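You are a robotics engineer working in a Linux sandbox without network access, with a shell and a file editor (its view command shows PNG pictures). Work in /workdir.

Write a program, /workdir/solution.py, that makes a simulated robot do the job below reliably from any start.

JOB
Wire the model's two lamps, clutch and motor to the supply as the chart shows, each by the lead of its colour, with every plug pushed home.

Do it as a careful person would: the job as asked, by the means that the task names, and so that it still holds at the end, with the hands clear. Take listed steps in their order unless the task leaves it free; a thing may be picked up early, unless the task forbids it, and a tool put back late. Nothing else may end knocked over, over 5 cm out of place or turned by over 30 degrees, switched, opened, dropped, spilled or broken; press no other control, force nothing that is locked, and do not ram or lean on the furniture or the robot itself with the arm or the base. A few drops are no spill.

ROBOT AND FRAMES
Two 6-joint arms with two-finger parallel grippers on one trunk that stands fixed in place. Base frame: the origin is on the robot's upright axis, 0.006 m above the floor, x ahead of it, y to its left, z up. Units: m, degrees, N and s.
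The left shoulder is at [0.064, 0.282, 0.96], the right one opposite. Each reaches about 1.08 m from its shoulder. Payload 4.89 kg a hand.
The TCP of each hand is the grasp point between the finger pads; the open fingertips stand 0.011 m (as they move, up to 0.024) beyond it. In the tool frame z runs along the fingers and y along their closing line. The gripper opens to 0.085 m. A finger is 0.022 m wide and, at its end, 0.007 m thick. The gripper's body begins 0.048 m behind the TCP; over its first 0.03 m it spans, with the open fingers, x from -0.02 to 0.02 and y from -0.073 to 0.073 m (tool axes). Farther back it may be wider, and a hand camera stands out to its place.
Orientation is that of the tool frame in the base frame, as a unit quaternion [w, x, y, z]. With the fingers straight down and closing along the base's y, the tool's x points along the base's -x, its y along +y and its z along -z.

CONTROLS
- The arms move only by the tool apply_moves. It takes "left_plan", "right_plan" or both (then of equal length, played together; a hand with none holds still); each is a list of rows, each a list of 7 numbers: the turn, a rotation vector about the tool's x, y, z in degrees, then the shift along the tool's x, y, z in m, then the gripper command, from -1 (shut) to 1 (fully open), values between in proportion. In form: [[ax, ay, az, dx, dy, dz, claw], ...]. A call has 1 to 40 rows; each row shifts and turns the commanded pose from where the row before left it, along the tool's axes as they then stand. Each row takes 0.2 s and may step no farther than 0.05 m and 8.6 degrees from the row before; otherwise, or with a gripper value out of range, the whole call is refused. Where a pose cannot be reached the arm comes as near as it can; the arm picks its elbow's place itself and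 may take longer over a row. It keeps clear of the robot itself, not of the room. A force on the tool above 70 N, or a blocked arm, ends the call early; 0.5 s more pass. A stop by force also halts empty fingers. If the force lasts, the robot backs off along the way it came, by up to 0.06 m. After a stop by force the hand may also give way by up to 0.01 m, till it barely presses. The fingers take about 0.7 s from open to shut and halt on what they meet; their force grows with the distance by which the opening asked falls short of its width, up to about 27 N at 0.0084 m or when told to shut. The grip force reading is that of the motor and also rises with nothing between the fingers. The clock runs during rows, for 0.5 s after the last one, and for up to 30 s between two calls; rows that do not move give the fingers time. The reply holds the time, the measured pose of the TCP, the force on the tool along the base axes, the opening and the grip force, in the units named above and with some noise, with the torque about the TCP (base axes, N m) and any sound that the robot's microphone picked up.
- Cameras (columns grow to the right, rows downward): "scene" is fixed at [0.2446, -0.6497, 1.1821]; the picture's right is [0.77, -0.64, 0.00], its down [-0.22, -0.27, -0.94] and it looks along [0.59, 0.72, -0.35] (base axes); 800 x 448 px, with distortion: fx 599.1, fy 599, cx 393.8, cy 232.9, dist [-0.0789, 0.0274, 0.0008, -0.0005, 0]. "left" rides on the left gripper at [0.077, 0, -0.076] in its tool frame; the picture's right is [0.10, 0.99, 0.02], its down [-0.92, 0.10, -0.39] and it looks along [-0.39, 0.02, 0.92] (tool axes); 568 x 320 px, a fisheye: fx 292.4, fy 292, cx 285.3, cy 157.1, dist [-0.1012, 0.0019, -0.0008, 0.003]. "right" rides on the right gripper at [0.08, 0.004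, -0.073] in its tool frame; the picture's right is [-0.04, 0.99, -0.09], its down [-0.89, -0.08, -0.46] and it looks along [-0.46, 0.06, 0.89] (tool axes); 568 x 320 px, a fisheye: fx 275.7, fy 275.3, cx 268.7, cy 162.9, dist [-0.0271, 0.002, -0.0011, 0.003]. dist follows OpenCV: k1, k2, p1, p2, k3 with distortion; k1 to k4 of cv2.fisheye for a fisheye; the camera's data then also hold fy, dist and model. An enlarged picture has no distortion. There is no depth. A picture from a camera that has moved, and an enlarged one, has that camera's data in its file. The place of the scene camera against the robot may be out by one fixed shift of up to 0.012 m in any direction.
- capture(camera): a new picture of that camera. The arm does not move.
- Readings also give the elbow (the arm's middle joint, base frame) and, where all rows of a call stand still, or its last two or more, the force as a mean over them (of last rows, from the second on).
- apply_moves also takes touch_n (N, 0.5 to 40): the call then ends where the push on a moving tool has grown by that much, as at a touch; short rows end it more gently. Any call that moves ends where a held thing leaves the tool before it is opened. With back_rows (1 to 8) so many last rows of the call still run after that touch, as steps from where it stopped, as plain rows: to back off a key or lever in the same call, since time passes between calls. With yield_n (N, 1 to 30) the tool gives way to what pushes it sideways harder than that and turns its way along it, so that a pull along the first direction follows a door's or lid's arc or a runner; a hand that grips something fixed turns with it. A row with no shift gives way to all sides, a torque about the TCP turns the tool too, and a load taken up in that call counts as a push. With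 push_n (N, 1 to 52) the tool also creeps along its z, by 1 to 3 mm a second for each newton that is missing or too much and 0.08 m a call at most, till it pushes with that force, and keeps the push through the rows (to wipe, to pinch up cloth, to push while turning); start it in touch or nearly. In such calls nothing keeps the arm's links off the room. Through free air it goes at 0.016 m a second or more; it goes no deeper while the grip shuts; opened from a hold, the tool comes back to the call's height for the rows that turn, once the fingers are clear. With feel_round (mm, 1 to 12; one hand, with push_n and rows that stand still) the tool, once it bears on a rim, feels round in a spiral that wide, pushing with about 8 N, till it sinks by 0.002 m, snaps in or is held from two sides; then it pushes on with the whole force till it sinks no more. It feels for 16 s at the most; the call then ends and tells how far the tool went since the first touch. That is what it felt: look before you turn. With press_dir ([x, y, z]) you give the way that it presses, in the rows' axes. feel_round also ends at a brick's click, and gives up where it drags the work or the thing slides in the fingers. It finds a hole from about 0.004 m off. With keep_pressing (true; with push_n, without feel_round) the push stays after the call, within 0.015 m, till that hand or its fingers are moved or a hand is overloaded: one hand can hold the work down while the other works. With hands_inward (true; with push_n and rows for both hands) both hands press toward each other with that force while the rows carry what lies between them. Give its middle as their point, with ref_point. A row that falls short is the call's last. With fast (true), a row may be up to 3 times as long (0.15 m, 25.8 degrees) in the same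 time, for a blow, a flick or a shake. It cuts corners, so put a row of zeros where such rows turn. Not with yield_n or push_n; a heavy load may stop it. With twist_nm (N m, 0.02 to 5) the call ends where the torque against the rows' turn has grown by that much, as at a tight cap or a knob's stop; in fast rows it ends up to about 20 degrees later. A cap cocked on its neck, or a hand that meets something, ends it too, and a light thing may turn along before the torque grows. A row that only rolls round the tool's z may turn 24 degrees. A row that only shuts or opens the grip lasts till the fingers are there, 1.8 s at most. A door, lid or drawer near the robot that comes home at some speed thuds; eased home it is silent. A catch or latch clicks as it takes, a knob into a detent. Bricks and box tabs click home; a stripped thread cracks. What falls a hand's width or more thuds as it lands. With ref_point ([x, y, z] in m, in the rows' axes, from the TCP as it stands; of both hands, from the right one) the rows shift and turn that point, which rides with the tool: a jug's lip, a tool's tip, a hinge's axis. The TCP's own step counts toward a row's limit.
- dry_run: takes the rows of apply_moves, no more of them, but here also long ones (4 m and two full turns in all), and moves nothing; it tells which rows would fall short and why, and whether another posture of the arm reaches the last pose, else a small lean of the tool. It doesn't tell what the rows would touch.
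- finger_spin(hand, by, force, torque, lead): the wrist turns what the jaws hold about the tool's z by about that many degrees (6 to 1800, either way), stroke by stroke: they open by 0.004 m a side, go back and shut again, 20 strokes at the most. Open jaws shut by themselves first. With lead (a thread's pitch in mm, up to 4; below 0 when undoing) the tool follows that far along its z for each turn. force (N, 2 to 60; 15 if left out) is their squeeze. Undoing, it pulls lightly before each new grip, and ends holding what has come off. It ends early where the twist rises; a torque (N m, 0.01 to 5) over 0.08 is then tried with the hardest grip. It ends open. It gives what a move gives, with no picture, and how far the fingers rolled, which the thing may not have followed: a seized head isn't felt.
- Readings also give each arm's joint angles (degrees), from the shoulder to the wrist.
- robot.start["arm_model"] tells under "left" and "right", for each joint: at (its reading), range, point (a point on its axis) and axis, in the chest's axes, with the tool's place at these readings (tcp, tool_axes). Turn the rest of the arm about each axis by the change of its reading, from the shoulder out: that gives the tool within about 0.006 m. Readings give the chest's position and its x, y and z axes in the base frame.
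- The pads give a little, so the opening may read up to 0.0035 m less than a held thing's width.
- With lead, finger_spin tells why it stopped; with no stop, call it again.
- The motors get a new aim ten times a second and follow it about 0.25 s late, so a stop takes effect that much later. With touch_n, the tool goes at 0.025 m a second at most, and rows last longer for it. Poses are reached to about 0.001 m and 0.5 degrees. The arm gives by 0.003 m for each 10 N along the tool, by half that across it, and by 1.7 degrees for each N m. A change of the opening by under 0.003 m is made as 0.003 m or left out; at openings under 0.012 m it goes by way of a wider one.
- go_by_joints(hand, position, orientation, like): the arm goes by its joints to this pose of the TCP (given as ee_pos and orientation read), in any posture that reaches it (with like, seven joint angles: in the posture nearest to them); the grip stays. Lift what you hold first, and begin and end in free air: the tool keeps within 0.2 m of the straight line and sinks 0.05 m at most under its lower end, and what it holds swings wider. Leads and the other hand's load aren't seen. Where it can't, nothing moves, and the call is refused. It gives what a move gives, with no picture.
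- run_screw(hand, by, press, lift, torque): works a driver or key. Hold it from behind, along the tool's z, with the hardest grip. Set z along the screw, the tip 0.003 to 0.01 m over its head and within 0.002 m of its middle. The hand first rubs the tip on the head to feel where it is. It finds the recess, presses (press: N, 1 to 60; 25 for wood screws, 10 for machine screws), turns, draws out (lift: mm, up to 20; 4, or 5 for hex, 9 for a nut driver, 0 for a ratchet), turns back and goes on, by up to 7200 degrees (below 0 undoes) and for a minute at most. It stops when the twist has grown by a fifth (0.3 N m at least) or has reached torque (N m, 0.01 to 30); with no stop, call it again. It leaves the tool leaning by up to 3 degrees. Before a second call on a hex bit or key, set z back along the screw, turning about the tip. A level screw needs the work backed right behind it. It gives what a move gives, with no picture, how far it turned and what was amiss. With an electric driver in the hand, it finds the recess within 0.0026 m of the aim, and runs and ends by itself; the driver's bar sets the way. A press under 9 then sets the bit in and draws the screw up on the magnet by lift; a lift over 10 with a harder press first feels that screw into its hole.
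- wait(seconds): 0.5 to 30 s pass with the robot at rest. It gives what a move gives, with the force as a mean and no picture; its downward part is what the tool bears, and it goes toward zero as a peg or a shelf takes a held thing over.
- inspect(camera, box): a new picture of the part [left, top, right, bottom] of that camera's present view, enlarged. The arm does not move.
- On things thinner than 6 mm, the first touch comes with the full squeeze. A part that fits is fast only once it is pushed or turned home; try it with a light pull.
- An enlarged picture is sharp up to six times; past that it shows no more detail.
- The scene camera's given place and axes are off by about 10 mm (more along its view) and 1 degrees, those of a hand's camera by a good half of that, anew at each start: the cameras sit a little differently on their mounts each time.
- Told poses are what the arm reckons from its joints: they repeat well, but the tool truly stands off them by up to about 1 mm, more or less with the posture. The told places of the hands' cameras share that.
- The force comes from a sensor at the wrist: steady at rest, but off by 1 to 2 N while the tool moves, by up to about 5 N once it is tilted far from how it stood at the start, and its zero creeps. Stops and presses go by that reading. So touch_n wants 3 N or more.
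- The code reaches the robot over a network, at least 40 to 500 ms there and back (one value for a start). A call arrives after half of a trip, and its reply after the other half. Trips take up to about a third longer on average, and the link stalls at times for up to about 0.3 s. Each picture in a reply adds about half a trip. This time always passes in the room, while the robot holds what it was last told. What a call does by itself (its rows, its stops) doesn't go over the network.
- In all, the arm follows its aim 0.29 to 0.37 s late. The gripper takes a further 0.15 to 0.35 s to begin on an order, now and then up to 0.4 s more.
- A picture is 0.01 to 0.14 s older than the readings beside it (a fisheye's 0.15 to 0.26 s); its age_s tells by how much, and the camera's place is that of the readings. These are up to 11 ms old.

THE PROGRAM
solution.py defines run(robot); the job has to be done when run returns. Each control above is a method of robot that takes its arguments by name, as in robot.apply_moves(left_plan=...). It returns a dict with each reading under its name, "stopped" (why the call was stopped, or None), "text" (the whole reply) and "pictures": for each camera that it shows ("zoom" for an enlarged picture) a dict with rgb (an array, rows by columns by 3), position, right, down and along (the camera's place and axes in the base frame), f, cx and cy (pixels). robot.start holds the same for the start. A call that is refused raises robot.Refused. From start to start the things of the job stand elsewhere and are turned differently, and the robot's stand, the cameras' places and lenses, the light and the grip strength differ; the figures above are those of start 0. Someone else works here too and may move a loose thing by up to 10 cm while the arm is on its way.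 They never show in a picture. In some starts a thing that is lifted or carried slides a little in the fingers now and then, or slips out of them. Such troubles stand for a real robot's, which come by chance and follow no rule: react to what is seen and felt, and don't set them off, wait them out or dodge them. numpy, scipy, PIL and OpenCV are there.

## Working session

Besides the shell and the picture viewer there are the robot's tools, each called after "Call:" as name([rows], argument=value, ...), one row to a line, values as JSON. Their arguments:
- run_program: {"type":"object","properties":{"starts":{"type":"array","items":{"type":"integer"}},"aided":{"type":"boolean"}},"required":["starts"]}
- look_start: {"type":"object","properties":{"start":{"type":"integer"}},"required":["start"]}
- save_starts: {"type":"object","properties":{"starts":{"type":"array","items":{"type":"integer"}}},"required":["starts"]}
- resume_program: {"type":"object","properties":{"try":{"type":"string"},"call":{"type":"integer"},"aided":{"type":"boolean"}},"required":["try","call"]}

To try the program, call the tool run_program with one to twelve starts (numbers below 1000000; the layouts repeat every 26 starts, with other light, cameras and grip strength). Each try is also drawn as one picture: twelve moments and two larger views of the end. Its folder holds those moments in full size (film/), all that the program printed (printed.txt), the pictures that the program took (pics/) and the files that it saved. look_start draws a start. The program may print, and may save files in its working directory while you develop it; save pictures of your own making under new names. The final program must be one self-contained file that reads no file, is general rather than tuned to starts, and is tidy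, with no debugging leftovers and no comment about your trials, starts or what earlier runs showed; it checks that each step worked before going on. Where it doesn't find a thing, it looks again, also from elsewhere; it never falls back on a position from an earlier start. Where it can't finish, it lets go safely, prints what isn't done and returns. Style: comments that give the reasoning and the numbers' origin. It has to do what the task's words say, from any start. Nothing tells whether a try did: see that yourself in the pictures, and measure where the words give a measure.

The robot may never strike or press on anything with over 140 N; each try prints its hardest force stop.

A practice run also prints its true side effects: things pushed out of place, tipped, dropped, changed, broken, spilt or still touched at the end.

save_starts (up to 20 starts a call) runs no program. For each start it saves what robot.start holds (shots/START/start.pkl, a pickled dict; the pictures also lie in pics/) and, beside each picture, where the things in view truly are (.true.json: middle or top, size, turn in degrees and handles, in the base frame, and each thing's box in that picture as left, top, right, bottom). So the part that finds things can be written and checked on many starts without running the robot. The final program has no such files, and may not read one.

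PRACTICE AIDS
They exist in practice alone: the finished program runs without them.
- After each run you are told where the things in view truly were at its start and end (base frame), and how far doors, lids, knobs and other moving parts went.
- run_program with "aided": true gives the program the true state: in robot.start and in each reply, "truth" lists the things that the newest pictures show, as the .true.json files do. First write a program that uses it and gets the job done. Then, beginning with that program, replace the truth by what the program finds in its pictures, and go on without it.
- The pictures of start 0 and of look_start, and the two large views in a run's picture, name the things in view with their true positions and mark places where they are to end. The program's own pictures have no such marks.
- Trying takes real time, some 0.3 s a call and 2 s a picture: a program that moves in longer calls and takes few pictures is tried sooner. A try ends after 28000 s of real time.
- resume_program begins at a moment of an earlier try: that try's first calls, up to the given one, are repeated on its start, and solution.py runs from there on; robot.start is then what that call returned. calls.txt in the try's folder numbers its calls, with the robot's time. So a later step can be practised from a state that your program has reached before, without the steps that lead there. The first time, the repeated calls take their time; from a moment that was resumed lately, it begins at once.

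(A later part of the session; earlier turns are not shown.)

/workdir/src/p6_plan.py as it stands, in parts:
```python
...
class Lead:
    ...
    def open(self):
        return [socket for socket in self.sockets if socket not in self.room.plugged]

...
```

```bash
cd /workdir && sed -n 1280,1630p solution.py
```

```text
        places = sorted(itertools.product(BENCH_VIEWS, (1, -1)), key=lambda view: np.linalg.norm(
            self.rig.point(view[0][0], view[0][1] * view[1], 0) - expected) / view[0][4] ** 2)
        planner = Planner(self.room, self.arms, lead)
        for number, place in enumerate(places, 1):
            planner.add_view(*self.survey(*place))
            if len(planner.sightings) == len(lead.open) or number >= 3:
                plan = planner.best(thorough=number >= 4)
                if plan and (plan.cost < GOOD_PLAN or number >= 4):
                    return planner, plan
        raise Failed(f"no part of the {lead.colour} lead is found that can be taken")

    # ---- one plug

    def held(self, arm):
        """Where the plug in the fingers is now."""
        plug, pose = arm.holding
        return plug.carried(pose, arm.pose)

    def take_note(self, arm, plug):
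        """Keep the plug as held. The pads centre it and turn it square to them, unless
        they have it by two edges: then their width tells how far it is rolled."""
        across = arm.axes[:, 1]
        up = unit(np.cross(plug.axes[:, 0], across))
        square = Plug(plug.middle - across * (across @ (plug.middle - arm.p)),
                      np.column_stack([np.cross(across, up), across, up]), plug.scale)
        ratio = arm.width / (BODY_WIDTH * plug.scale)
        roll = 45 - np.degrees(np.arccos(min(ratio / np.sqrt(2), 1))) if ratio > 1.1 else 0
        seen = np.arctan2(plug.axes[:, 1] @ up, plug.axes[:, 1] @ across)
        arm.holding = square.rolled(np.copysign(roll, np.sin(4 * seen))), arm.pose

    def measure(self, arm, colour):
        """See how the plug sits in the fingers, where it may slide and pitch."""
        self.take_note(arm, self.held(arm))
        before = self.held(arm)
        colours = self.see(arm, before.along(0.005), 0.04)
        fit = functools.partial(fit_plug, colours, colour,
                                screens=pads(arm.pose, max(arm.width, BODY_WIDTH * before.scale)))
        roll = 8 if before.spread > 0.001 else 0.3
        plug, share = fit(before, (0.001, 0.0005, 0.001, roll, 3, 0.3))
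        if share < 0.75:
            # A poor fit means that it has slid far: search wider, from several heights.
            plug, share = max((fit(before._replace(middle=before.middle - sunk * UP),
                                   (0.002, 0.0005, 0.004, roll, 12, 0.3), 0.005)
                               for sunk in (0, 0.005, 0.01, -0.005)), key=lambda result: result[1])
        if share < 0.4:
            raise Failed("the plug is not seen in the fingers")
        self.take_note(arm, plug)

    def look_closely(self, arm, colour, sighting, grasp):
        """See the plug again from just above the grasp; it may have been moved."""
        arm.opening = grasp.opening
        self.move(arm, grasp.pose.backed(0.06))
        colours = self.see(arm, sighting.plug.middle, 0.06)
        if sighting.holds is CABLE_HOLDS:
            plug = min(find_cable(self.room, colours, colour), default=None,
                       key=lambda bit: np.linalg.norm(bit.middle - sighting.plug.middle))
        else:
            plug, share = fit_lying_plug(colours, colour, sighting.plug, pads(arm.pose, arm.opening))
            plug = plug if share > 0.55 else None
        if plug is None:
            raise Failed("it is not where it was seen")
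        return sighting._replace(plug=plug, colours=colours)

    def pick(self, arm, plug, grasp):
        """Come down by touch, shut the fingers and see by their width what they hold."""
        arm.opening = grasp.opening
        self.move(arm, grasp.pose.backed(0.03))
        arm.grip(grasp.opening)
        # A neighbour that a finger grazes slides aside, so one touch is no failure yet.
        if arm.go(grasp.pose, touch_n=4):
            arm.go(grasp.pose, touch_n=4)
        if np.linalg.norm(arm.p - grasp.pose.p) > 0.004:
            raise Failed("something lies under the fingers")
        arm.grip(0)
        # The pads give by up to 3.5 mm on a thin thing, but hardly on the flat body.
        leeway = 0.002 if grasp.firm else 0.0045
        if not max(0.001, grasp.width - leeway) < arm.width < grasp.width + grasp.spread + leeway:
            raise Failed("the fingers do not hold the plug")
        self.take_note(arm, plug)

    def placing(self, arm, middle, yaw):
        """The hand's pose that has the held plug level, at middle and heading to yaw."""
        plug = self.held(arm)
        goal = Pose(middle, yaw, np.degrees(np.arcsin(arm.axes[:, 2] @ plug.axes[:, 0])))
        return arm.unwound(goal.moved(middle - plug.carried(arm.pose, goal).middle))

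    def carry(self, arm, track):
        """Lift the held plug and take it along the track, turning it to face the panel
        as early as there is room. A lead that snags stops the move."""
        lifted = arm.pose.backed(CARRY_HEIGHT - 0.01)
        start = self.held(arm).carried(arm.pose, lifted).middle
        points = np.array(track) + CARRY_HEIGHT * UP
        for turn in (*range(len(points) - 2, len(points) + 1), 0):
            way = [lifted, *(lifted.moved(point - start) for point in points[:turn])]
            way += [self.placing(arm, point, self.rig.yaw)
                    for point in points[min(turn, len(points) - 1):]]
            way = [arm.unwound(arm.within_reach(pose)) for pose in way]
            if self.room.passable(arm, [arm.pose, *way]):
                if arm.go(*way, touch_n=SNAG):
                    raise Failed("the plug did not come along")
                return
        raise Failed("there is no free way for the plug")

    def short_of_home(self, arm, socket):
        return (self.rig.seated(socket).middle - self.held(arm).middle) @ self.rig.inward

    def insert(self, arm, colour, socket):
        """Line the pin up 8 mm before the socket, measuring the plug anew after each move,
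        and slide it half way in. If it meets the rim, the hand feels for the hole."""
        rig = self.rig
        pin = PIN_LENGTH * rig.scale

        def aim(short):
            return self.placing(arm, rig.seated(socket, short).middle, rig.yaw)

        for _ in range(4):
            self.measure(arm, colour)
            if not (arm.reaches(aim(0), 0.003) and aim(0).tilt < 42
                    and self.room.clearance(aim(0.008), arm.width) > 0.001):
                raise Failed("the plug sits badly in the fingers")
            miss = (self.held(arm).tip - rig.seated(socket, pin + 0.008).tip) @ rig.axes
            if np.linalg.norm(miss) < 0.002:
                break
            # Down comes last, so as to pass over the other leads.
            if arm.go(aim(pin + 0.012).moved(miss[2] * UP), aim(pin + 0.008), touch_n=SNAG):
                raise Failed("something is in the way before the socket")
        arm.go(aim(pin + 0.004), touch_n=SNAG)
        arm.unloaded = arm.force
        arm.go(aim(pin / 2), touch_n=6)
        for spiral in (4, 8):
            if self.short_of_home(arm, socket) < pin - 0.005:
                return
            arm.play([np.zeros(6)] * 2, feel_round=spiral, push_n=10,
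                     press_dir=(rig.inward @ arm.axes).tolist())
        if self.short_of_home(arm, socket) > pin - 0.005:
            raise Failed("the pin does not find the socket")

    def push(self, arm, free, travel):
        """Push toward the panel until the plug has snapped and goes no deeper, or until the
        force passes 55 N (a push fit takes up to 45) or the hand has gone by travel. Past
        the free stretch it goes by 10 N at a time, and it gives way to the side."""
        inward, start, gone, snapped = self.rig.inward, arm.p, 0, False
        for _ in range(12):
            load, before, gone = arm.force - arm.unloaded, gone, (arm.p - start) @ inward
            force = -load @ inward
            # The pads alone give by about 0.2 mm in a step.
            home = snapped and gone - before < 0.0005
            snapped |= "snap" in arm.heard
            if home or force > 55 or gone > travel:
                break
            step = max(free - gone, 0) * (force < 8 and not snapped) + 10 * GIVE
            arm.go(arm.pose.moved(step * inward + (load + force * inward) * GIVE / 3), touch_n=40)
        # The arm is sprung by the push, and would jump at the panel when the fingers open.
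        for _ in range(3):
            force = (arm.unloaded - arm.force) @ inward
            if force > 5:
                arm.go(arm.pose.moved(-0.8 * GIVE * (force - 1) * inward))
        return snapped

    def push_held(self, arm, socket):
        """Push the held plug home; past that it would only slide in the fingers. If they
        hold it far forward, they stop before the panel and leave the rest to press_home."""
        short = self.short_of_home(arm, socket)
        if self.room.clearance(arm.pose.moved(short * self.rig.inward), arm.width) < 0.0005:
            return self.push(arm, short - 0.009, short - 0.008)
        return self.push(arm, short, short + 0.002)

    def plug_in(self, arm, colour, socket):
        """Put the held plug into the socket; without a snap it is looked at at once."""
        snapped = False
        try:
            self.insert(arm, colour, socket)
            snapped = self.push_held(arm, socket)
        except Failed:
            # A plug that has slipped out of the fingers may well stand in the socket.
            if arm.holding:
                raise
        self.let_go(arm)
        self.room.plugged.add(socket)
        if not snapped:
            self.doubtful.add(socket)
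            self.check([socket])

    def press_home(self, socket, short):
        """Push a plug that stands in its socket by the back of its body, which takes any
        force: the fingers close round the boot to 10.5 mm, 5 less than the body's width.
        Their slight tilt keeps the gripper's body off the lamp."""
        rig = self.rig
        behind = rig.seated(socket, short).along(-BODY_LENGTH / 2) - 0.015 * rig.inward
        arms = sorted(self.arms, key=lambda arm: np.linalg.norm(arm.base - behind))
        for tilt, arm in itertools.product((8, 20), arms):
            pose = finger_pose(behind, rig.yaw, tilt, 0, BOOT_WIDTH, rig.bench)
            if arm.reaches(pose.moved((short + 0.015) * rig.inward), 0.003):
                arm.opening = 0.022
                self.move(arm, pose.backed(0.04))
                if arm.go(pose, touch_n=SNAG):
                    raise Failed("there is no room behind the plug")
                arm.grip(0.0105)
                arm.unloaded = arm.force
                snapped = self.push(arm, short + 0.002, short + 0.01)
                arm.go(arm.pose.moved(-0.003 * rig.inward))
                self.let_go(arm)
                return snapped
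        return False

    def check(self, sockets):
        """Look at these plugged sockets: press home what stands out or has not snapped,
        and count a socket as open again if its plug is gone. The picture measures a plug
        to 1.5 mm, so 2 mm counts as standing out."""
        rig = self.rig
        leads = {socket: lead for lead in self.leads for socket in lead.sockets}
        target = np.mean([rig.seated(socket).middle for socket in sockets], axis=0)
        pressed = set()
        for _ in range(3):
            colours = self.look_down(target, 0.24, 0, 0.12, (58, 48, 38))
            if colours is None:
                raise Failed("the sockets cannot be looked at")
            loose = []
            for socket in self.room.plugged.intersection(sockets):
                short = standing_out(rig, colours, leads[socket].colour, socket)
                if short is None:
                    self.room.plugged.remove(socket)
                    self.doubtful.discard(socket)
                    leads[socket].last_seen = [rig.seated(socket, 0.05).middle]
                elif short > 0.002 or (socket in self.doubtful and socket not in pressed):
                    loose.append((socket, max(short, 0)))
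                else:
                    self.doubtful.discard(socket)
            if not loose:
                return
            for socket, short in loose:
                pressed.add(socket)
                self.doubtful.add(socket)
                if self.press_home(socket, short):
                    self.doubtful.remove(socket)

    def lay_down(self, arm):
        """Lower the held plug until it touches the bench, and let it go. Its cable may turn
        it, so where there is room the fingers open by more than the body's length."""
        plug = self.held(arm)
        rest = self.placing(arm, np.r_[plug.middle[:2], self.rig.bench + BODY_WIDTH / 2], plug.yaw)
        arm.go(rest._replace(tilt=np.clip(rest.tilt, -15, 33)), touch_n=4)
        if self.room.clearance(arm.pose, 0.05) > 0.003:
            arm.opening = 0.05
        self.let_go(arm)

    def let_go(self, arm):
        """Open by 5 mm a side at least, which spares the neighbours, and draw the fingers off."""
        arm.holding = None
        arm.grip(max(arm.opening, arm.width + 0.01))
        arm.go(arm.within_reach(arm.pose.backed(0.06)), step=0.015)

    # ---- all leads

    def advance(self, lead):
        """Move one plug of the lead: home if that is a good plan, else to a better place."""
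        planner, plan = self.search(lead)
        arm = plan.arm
        try:
            closer = self.look_closely(arm, lead.colour, plan.sighting, plan.grasp)
            plan = planner.revised(plan, closer)
            self.pick(arm, plan.sighting.plug, plan.grasp)
            self.carry(arm, plan.track)
            lead.last_seen = [towed(point, plan.track[-1], LEASH) for point in lead.last_seen]
            if plan.socket is None:
                lead.last_seen.append(plan.track[-1])
                lead.laid_down += 1
                self.lay_down(arm)
            else:
                self.plug_in(arm, lead.colour, plan.socket)
        except Failed as why:
            print(f"The {lead.colour} lead: {why}.")
            lead.failed.append(plan.grasp)
            self.withdraw(planner)
            lead.last_seen = [np.r_[arm.p[:2], self.rig.bench]]

    def withdraw(self, planner=None):
        """Lay down what a hand still holds, in a free place if one is known, and lift
        the hands off the bench."""
        for arm in self.arms:
            if arm.holding:
                with contextlib.suppress(Failed):
                    self.retreat(arm, planner)
            with contextlib.suppress(Failed):
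                if arm.holding:
                    self.lay_down(arm)
                elif self.rig and arm.p[2] < self.rig.bench + 0.07:
                    self.let_go(arm)

    def retreat(self, arm, planner):
        """Draw the held plug's pin 2 cm clear of the panel, then take it to a free place."""
        inward, left, _ = self.rig.local(self.held(arm).tip)
        if abs(left) < 0.24 and -0.015 < inward < 0.04:
            arm.go(arm.pose.moved(-(inward + 0.02) * self.rig.inward), step=0.01)
        refuge = planner and planner.refuge(arm, self.held(arm).middle)
        if refuge:
            self.carry(arm, refuge)

    def attempt(self, step, *arguments):
        """Whether a step worked; if not, the hands are left empty and off the bench."""
        try:
            step(*arguments)
        except Failed as why:
            print(f"A step failed: {why}.")
            self.withdraw()
            return False
        return True

    def wire(self):
        """Plug in all leads, then look at all sockets, since a later move may have drawn
        a plug out again; what is found open is done anew."""
        for side in (-1, 1):
            self.attempt(self.survey, BENCH_VIEWS[0], side)
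        for _ in range(3):
            while waiting := [lead for lead in self.leads if lead.open and lead.moves < MOST_MOVES]:
                lead = min(waiting, key=Lead.turn)
                lead.moves += 1
                if not self.attempt(self.advance, lead):
                    # A search of the whole bench is not worth repeating often.
                    lead.moves += 3
            plugged = set(self.room.plugged)
            for group in (LOADS[:2], TERMINALS, LOADS[2:]):
                if plugged.intersection(group):
                    self.attempt(self.check, group)
            if plugged == self.room.plugged and not self.doubtful:
                return

    def stand_clear(self):
        self.withdraw()
        for arm in self.arms:
            self.attempt(self.park, arm)

    def report(self):
        plugged = self.room.plugged if self.room else set()
        faults = [f"{name} has no plug" for i, name in enumerate(SOCKETS) if i not in plugged]
        faults += [f"the plug in {SOCKETS[i]} may not be home" for i in sorted(self.doubtful)]
        print("Not done: " + "; ".join(faults) + "." if faults else "All eight plugs are home.")


def run(robot):
    job = Job(robot)
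    try:
        job.find_rig()
        job.calibrate()
        job.study_chart()
        job.wire()
    except Failed as why:
        print(f"Giving up: {why}.")
    finally:
        job.stand_clear()
        job.report()
```

```bash
cd /workdir && cat > verify022.py <<'E'
import glob,sys,os
from PIL import Image, ImageDraw
runs=sorted(glob.glob('runs/%s_*'%sys.argv[1]))
for k in range(0,len(runs),4):
    sheet=Image.new('RGB',(1600,1400))
    for r,d in enumerate(runs[k:k+4]):
        f=Image.open(sorted(glob.glob(d+'/film/00_*'))[0]).convert('RGB')
        w,h=f.size
        sheet.paste(f.crop((int(w*.1),0,int(w*.1+h*.75*400/350*1.2),int(h*.75))).resize((400,350),Image.LANCZOS),(0,350*r))
        z=sorted(glob.glob(d+'/pics/*_zoom.png'),key=lambda p:int(os.path.basename(p).split('_')[0]))[-3:]
        for c,p in enumerate(z):
            im=Image.open(p).convert('RGB').resize((400,400),Image.LANCZOS).rotate(180).crop((0,25,400,375))
            sheet.paste(im,(400*(c+1),350*r))
        ImageDraw.Draw(sheet).text((4,350*r+4),d.split('_')[-1],fill=(255,255,0))
    sheet.save('verify_%s_%d.png'%(sys.argv[1],k//4))
E
python3 verify022.py 022; ls verify_022*; head -5 runs/022_start303/calls.txt; grep -il -E "heard|snap" runs/022_*/calls.txt | wc -l
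```

```text
verify_022_0.png
verify_022_1.png
verify_022_2.png
1 2.6 s apply_moves
2 4.3 s apply_moves
3 4.5 s inspect
4 6.8 s apply_moves
5 6.9 s inspect
0
```

View /workdir/verify_022_0.png

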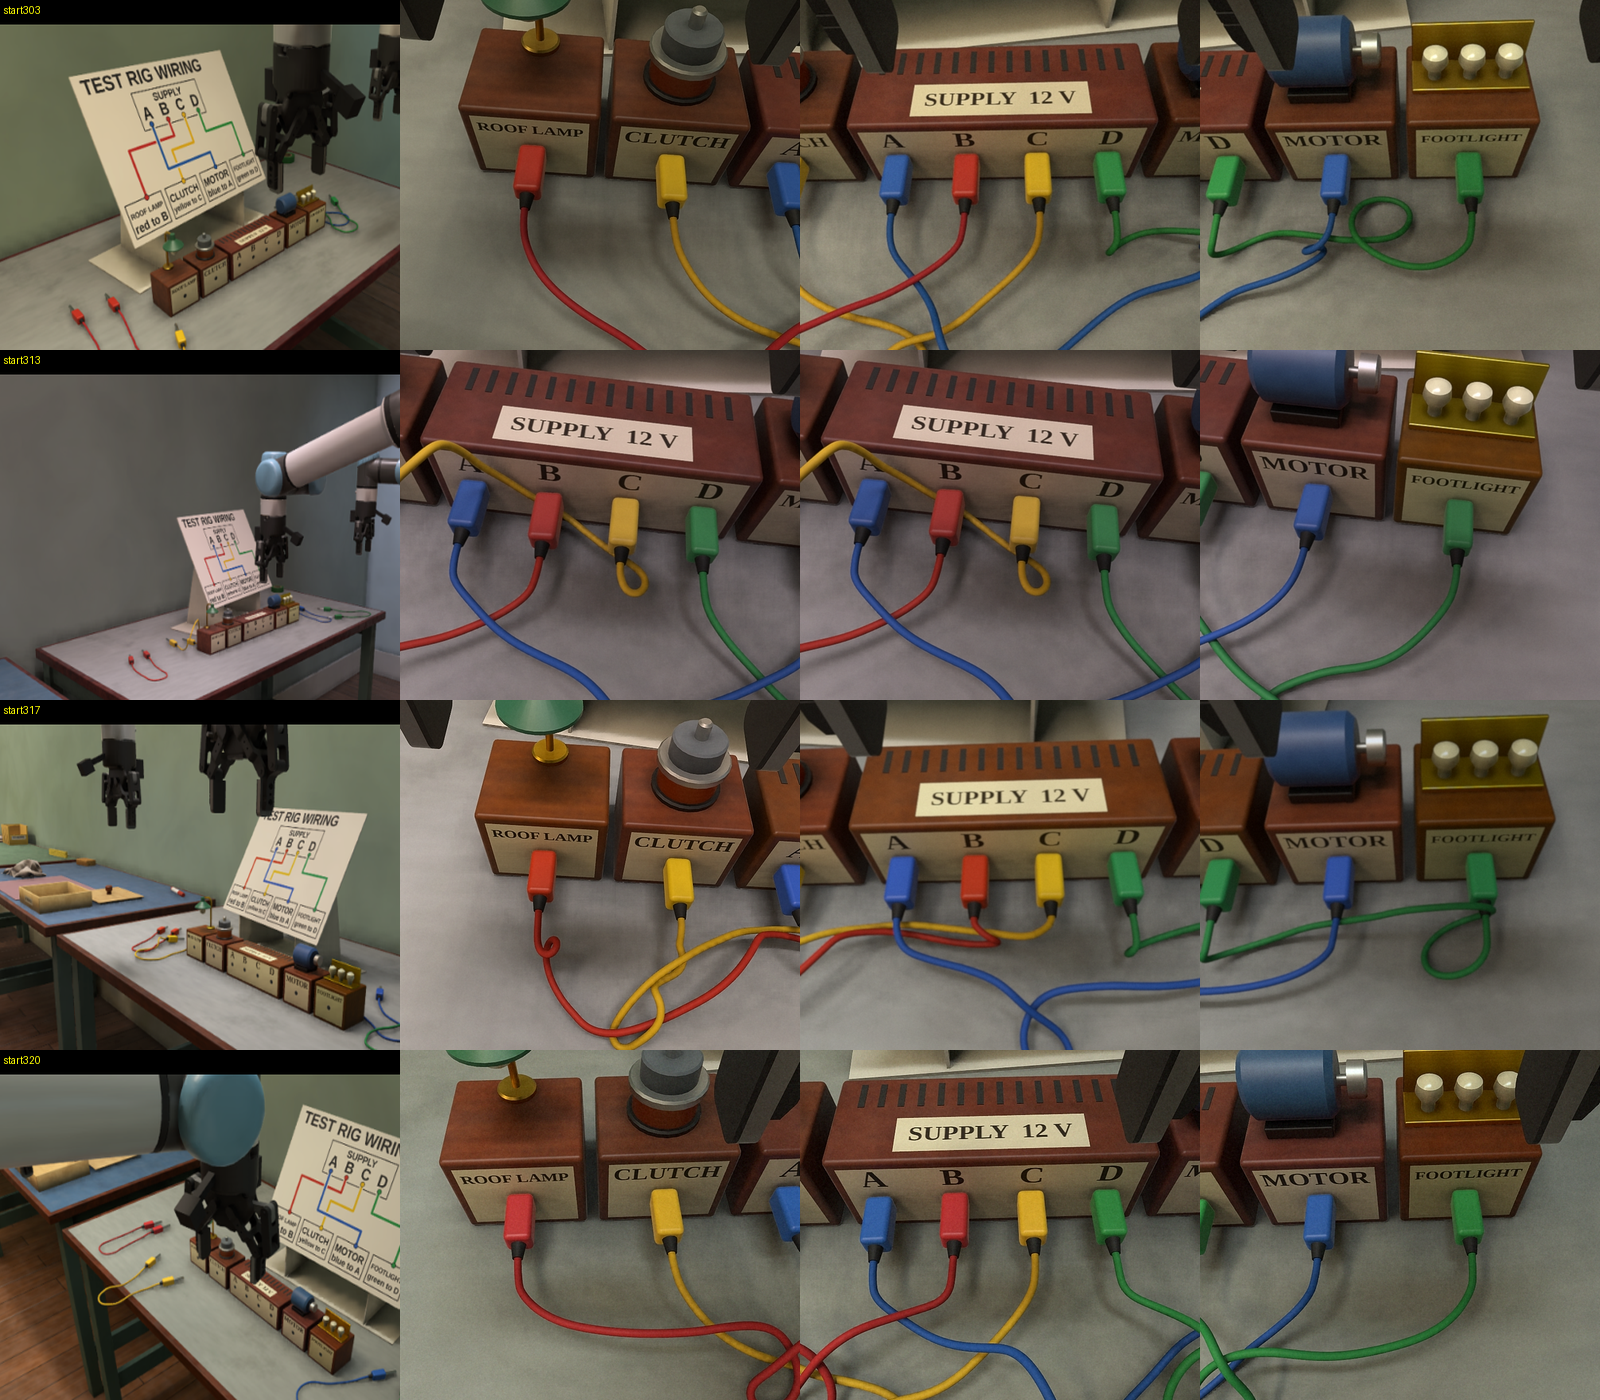

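View /workdir/verify_022_1.png

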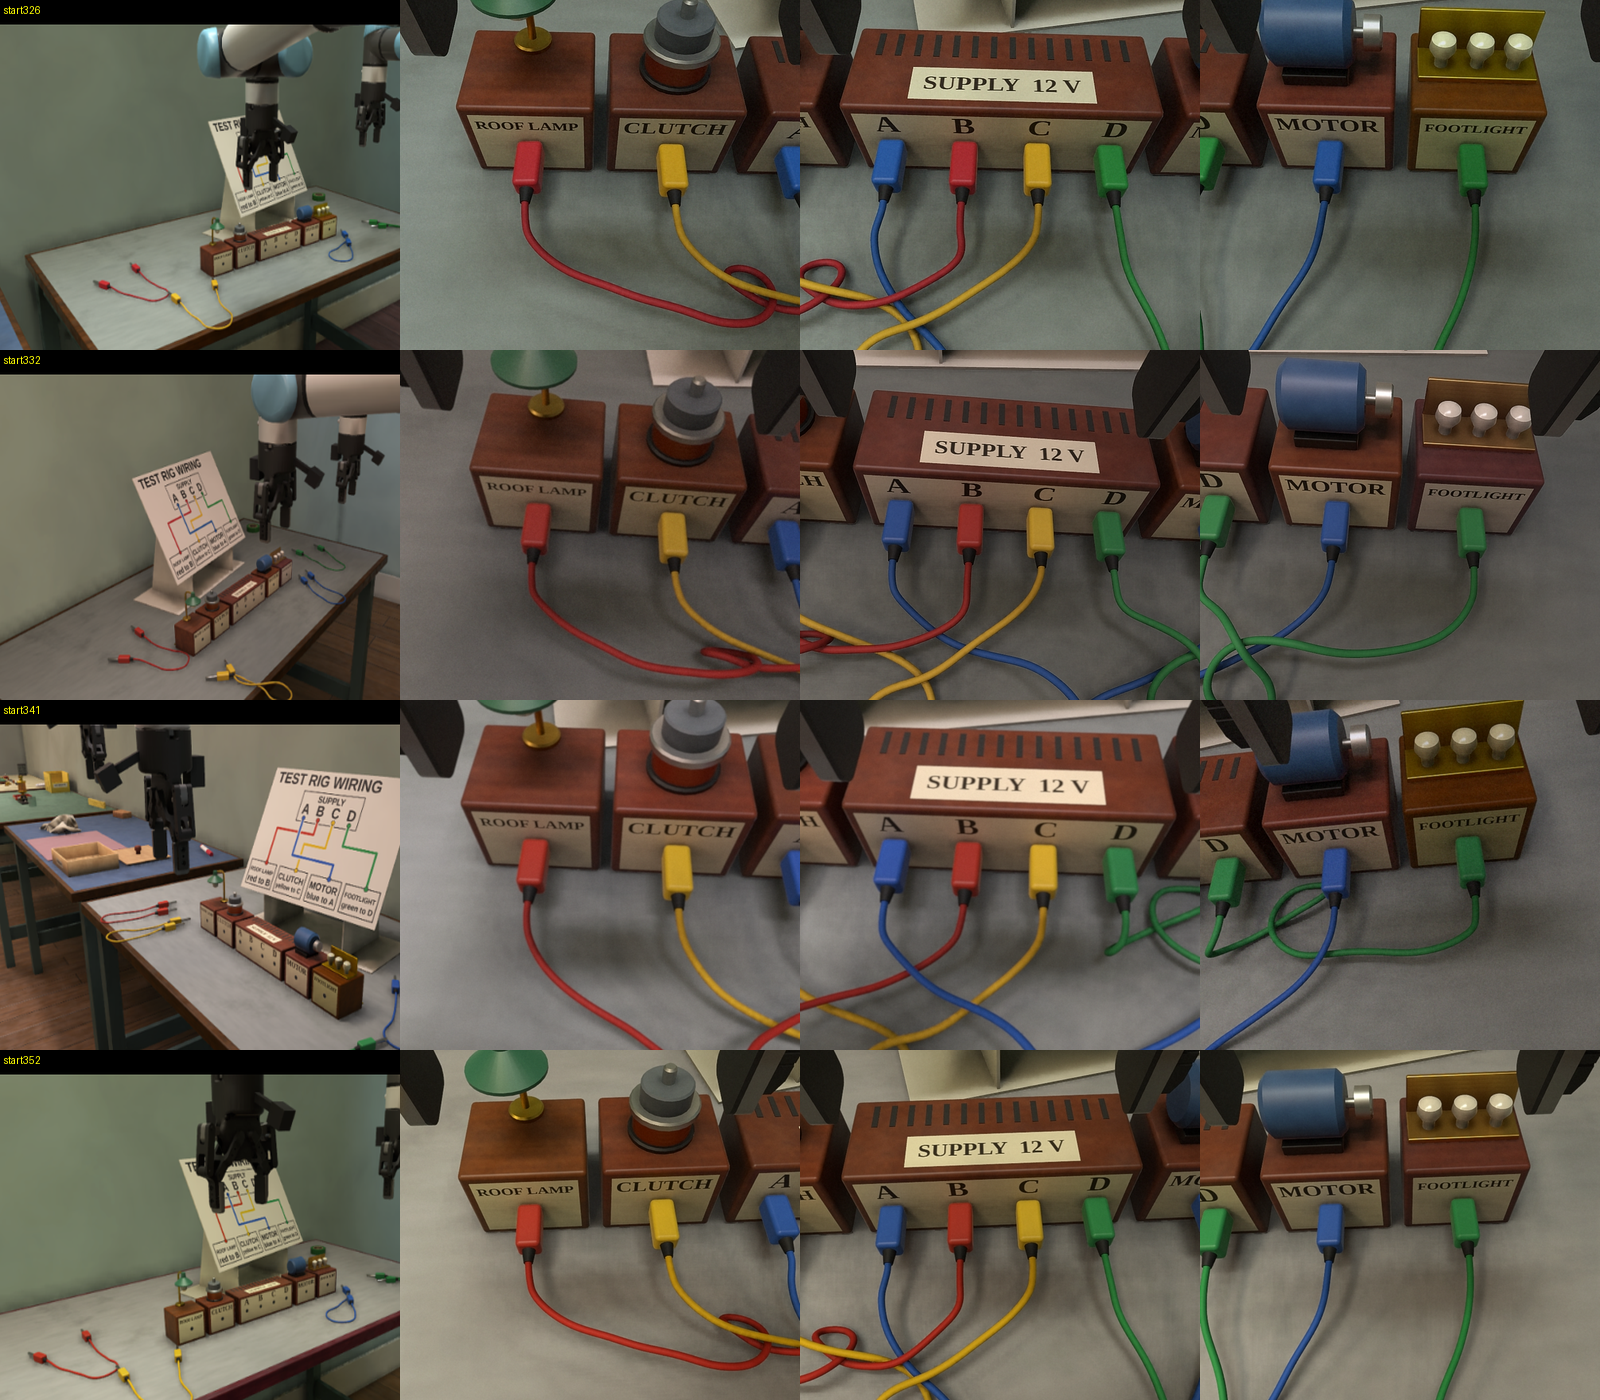

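View /workdir/verify_022_2.png

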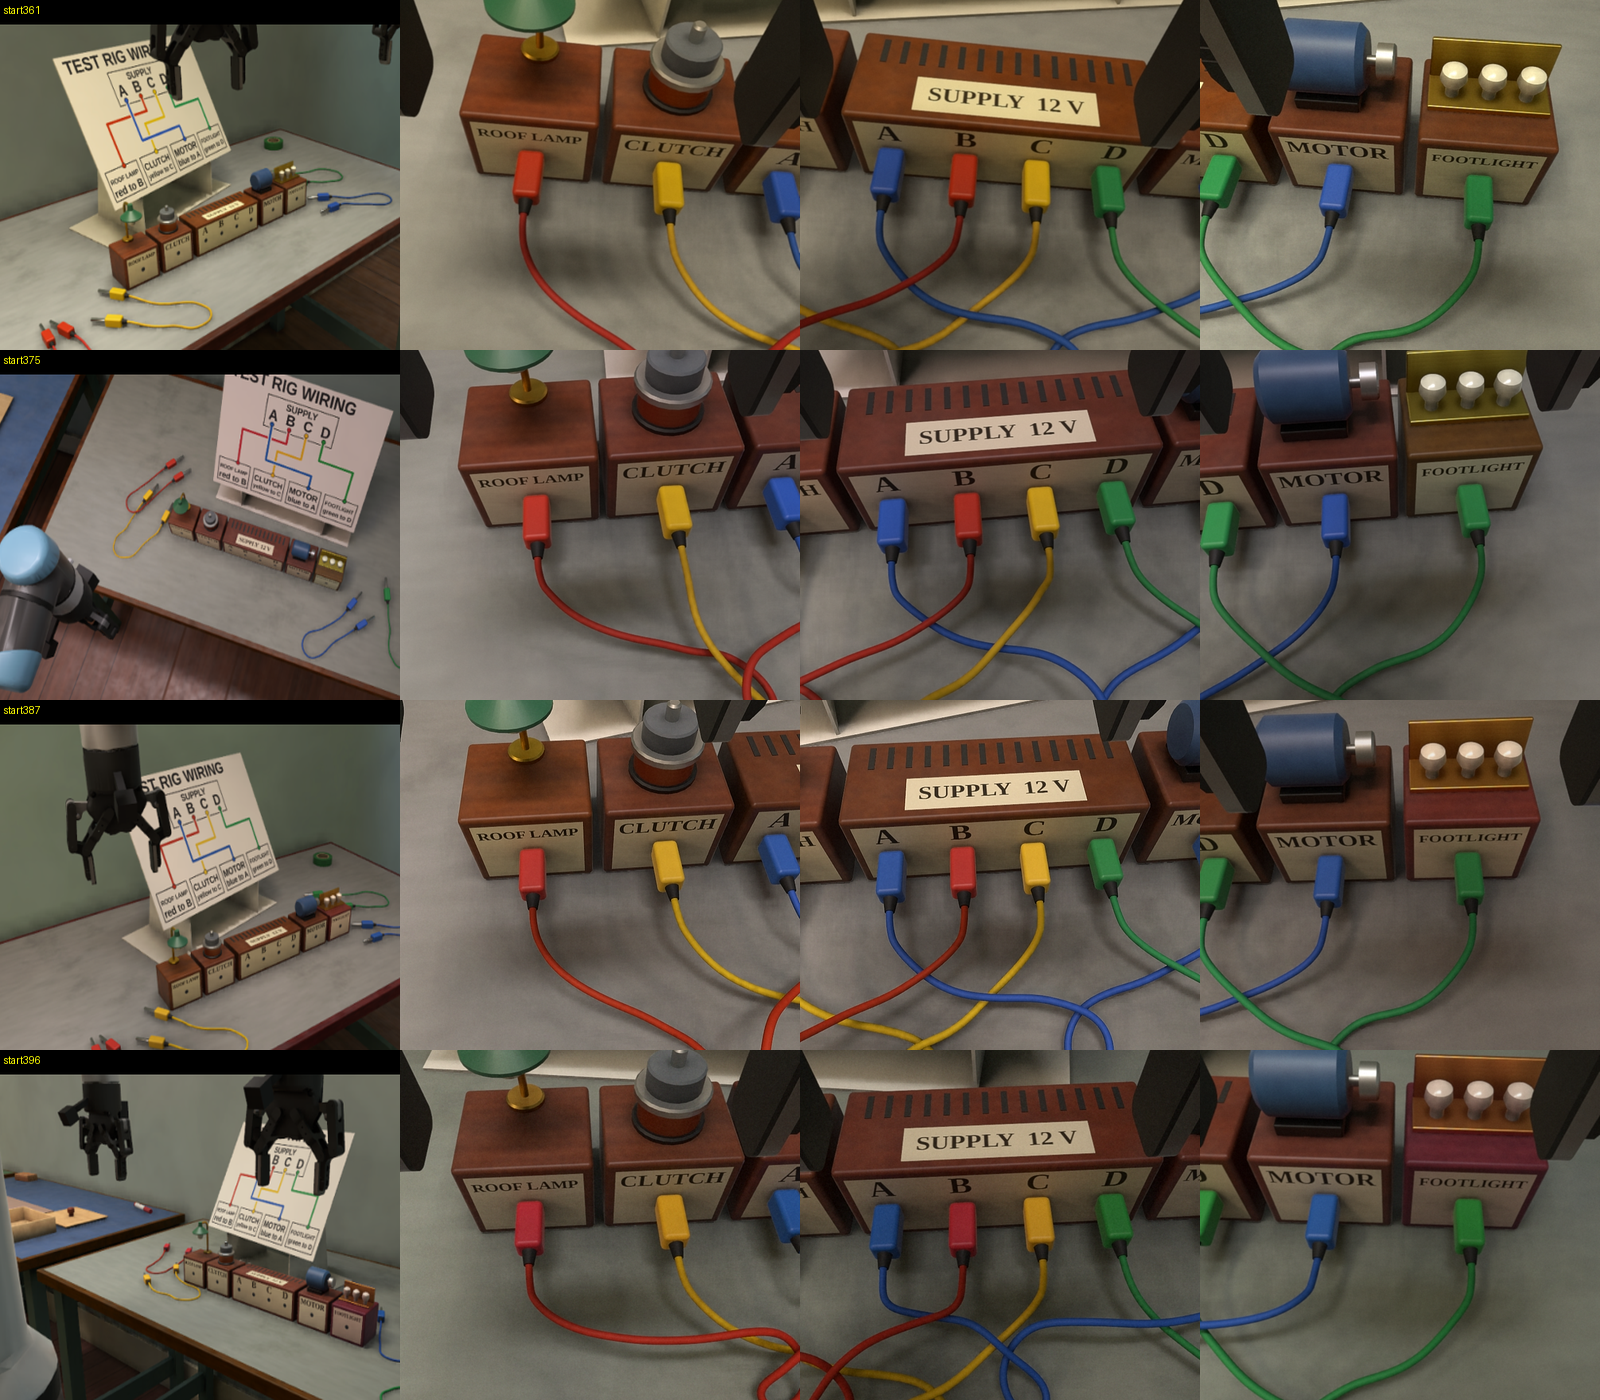

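```bash
cd /workdir && d=runs/022_start313; ls $d/pics/*_zoom.png | xargs -n1 basename | tr '\n' ' '; echo; tail -45 $d/calls.txt | tr '\n' ';'; python3 - <<'E'
import glob,os
from PIL import Image, ImageDraw
d='/workdir/runs/022_start313'
z=sorted(glob.glob(d+'/pics/*_zoom.png'),key=lambda p:int(os.path.basename(p).split('_')[0]))
sheet=Image.new('RGB',(1600,800))
for c,p in enumerate([z[-4],z[-2]]):
    sheet.paste(Image.open(p).convert('RGB').rotate(180).resize((800,800),Image.LANCZOS),(800*c,0))
sheet.save('/workdir/v313_a.png')
z=z[14:]
n=len(z); cols=8; rows=(n+cols-1)//cols
sheet=Image.new('RGB',(240*cols,240*rows))
for i,p in enumerate(z):
    sheet.paste(Image.open(p).convert('RGB').rotate(180).resize((240,240),Image.LANCZOS),(240*(i%cols),240*(i//cols)))
    ImageDraw.Draw(sheet).text((240*(i%cols)+3,240*(i//cols)+3),os.path.basename(p)[:3],fill=(255,255,0))
sheet.save('/workdir/v313_b.png')
E
```

```text
003_zoom.png 006_zoom.png 008_zoom.png 010_zoom.png 013_zoom.png 015_zoom.png 017_zoom.png 020_zoom.png 024_zoom.png 026_zoom.png 029_zoom.png 031_zoom.png 034_zoom.png 036_zoom.png 039_zoom.png 043_zoom.png 047_zoom.png 051_zoom.png 055_zoom.png 058_zoom.png 066_zoom.png 068_zoom.png 086_zoom.png 088_zoom.png 096_zoom.png 098_zoom.png 112_zoom.png 114_zoom.png 117_zoom.png 119_zoom.png 122_zoom.png 134_zoom.png 137_zoom.png 144_zoom.png 146_zoom.png 160_zoom.png 162_zoom.png 170_zoom.png 172_zoom.png 186_zoom.png 189_zoom.png 196_zoom.png 198_zoom.png 209_zoom.png 212_zoom.png 219_zoom.png 221_zoom.png 237_zoom.png 239_zoom.png 246_zoom.png 248_zoom.png 260_zoom.png 263_zoom.png 269_zoom.png 272_zoom.png 288_zoom.png 293_zoom.png 314_zoom.png 335_zoom.png 337_zoom.png 
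252 613.1 s apply_moves;253 613.1 s inspect;254 620.4 s apply_moves;255 625.9 s apply_moves;256 628.4 s apply_moves;257 629.9 s apply_moves;258 631.0 s apply_moves;259 632.1 s apply_moves;260 633.2 s apply_moves;261 634.3 s apply_moves;262 635.3 s apply_moves;263 636.4 s apply_moves;264 637.5 s apply_moves;265 638.5 s apply_moves;266 639.6 s apply_moves;267 640.7 s apply_moves;268 641.8 s apply_moves;269 643.2 s apply_moves;270 644.9 s apply_moves;271 649.5 s apply_moves;272 653.5 s apply_moves;273 653.9 s inspect;274 661.6 s apply_moves;275 666.3 s apply_moves;276 668.8 s apply_moves;277 670.3 s apply_moves;278 671.5 s apply_moves;279 672.5 s apply_moves;280 673.6 s apply_moves;281 674.7 s apply_moves;282 675.8 s apply_moves;283 676.8 s apply_moves;284 677.9 s apply_moves;285 679.0 s apply_moves;286 680.1 s apply_moves;287 682.0 s apply_moves;288 683.1 s apply_moves;289 684.5 s apply_moves;290 686.2 s apply_moves;291 690.7 s apply_moves;292 694.9 s apply_moves;293 694.9 s inspect;294 698.8 s apply_moves;295 698.9 s inspect;296 703.4 s apply_moves;
```

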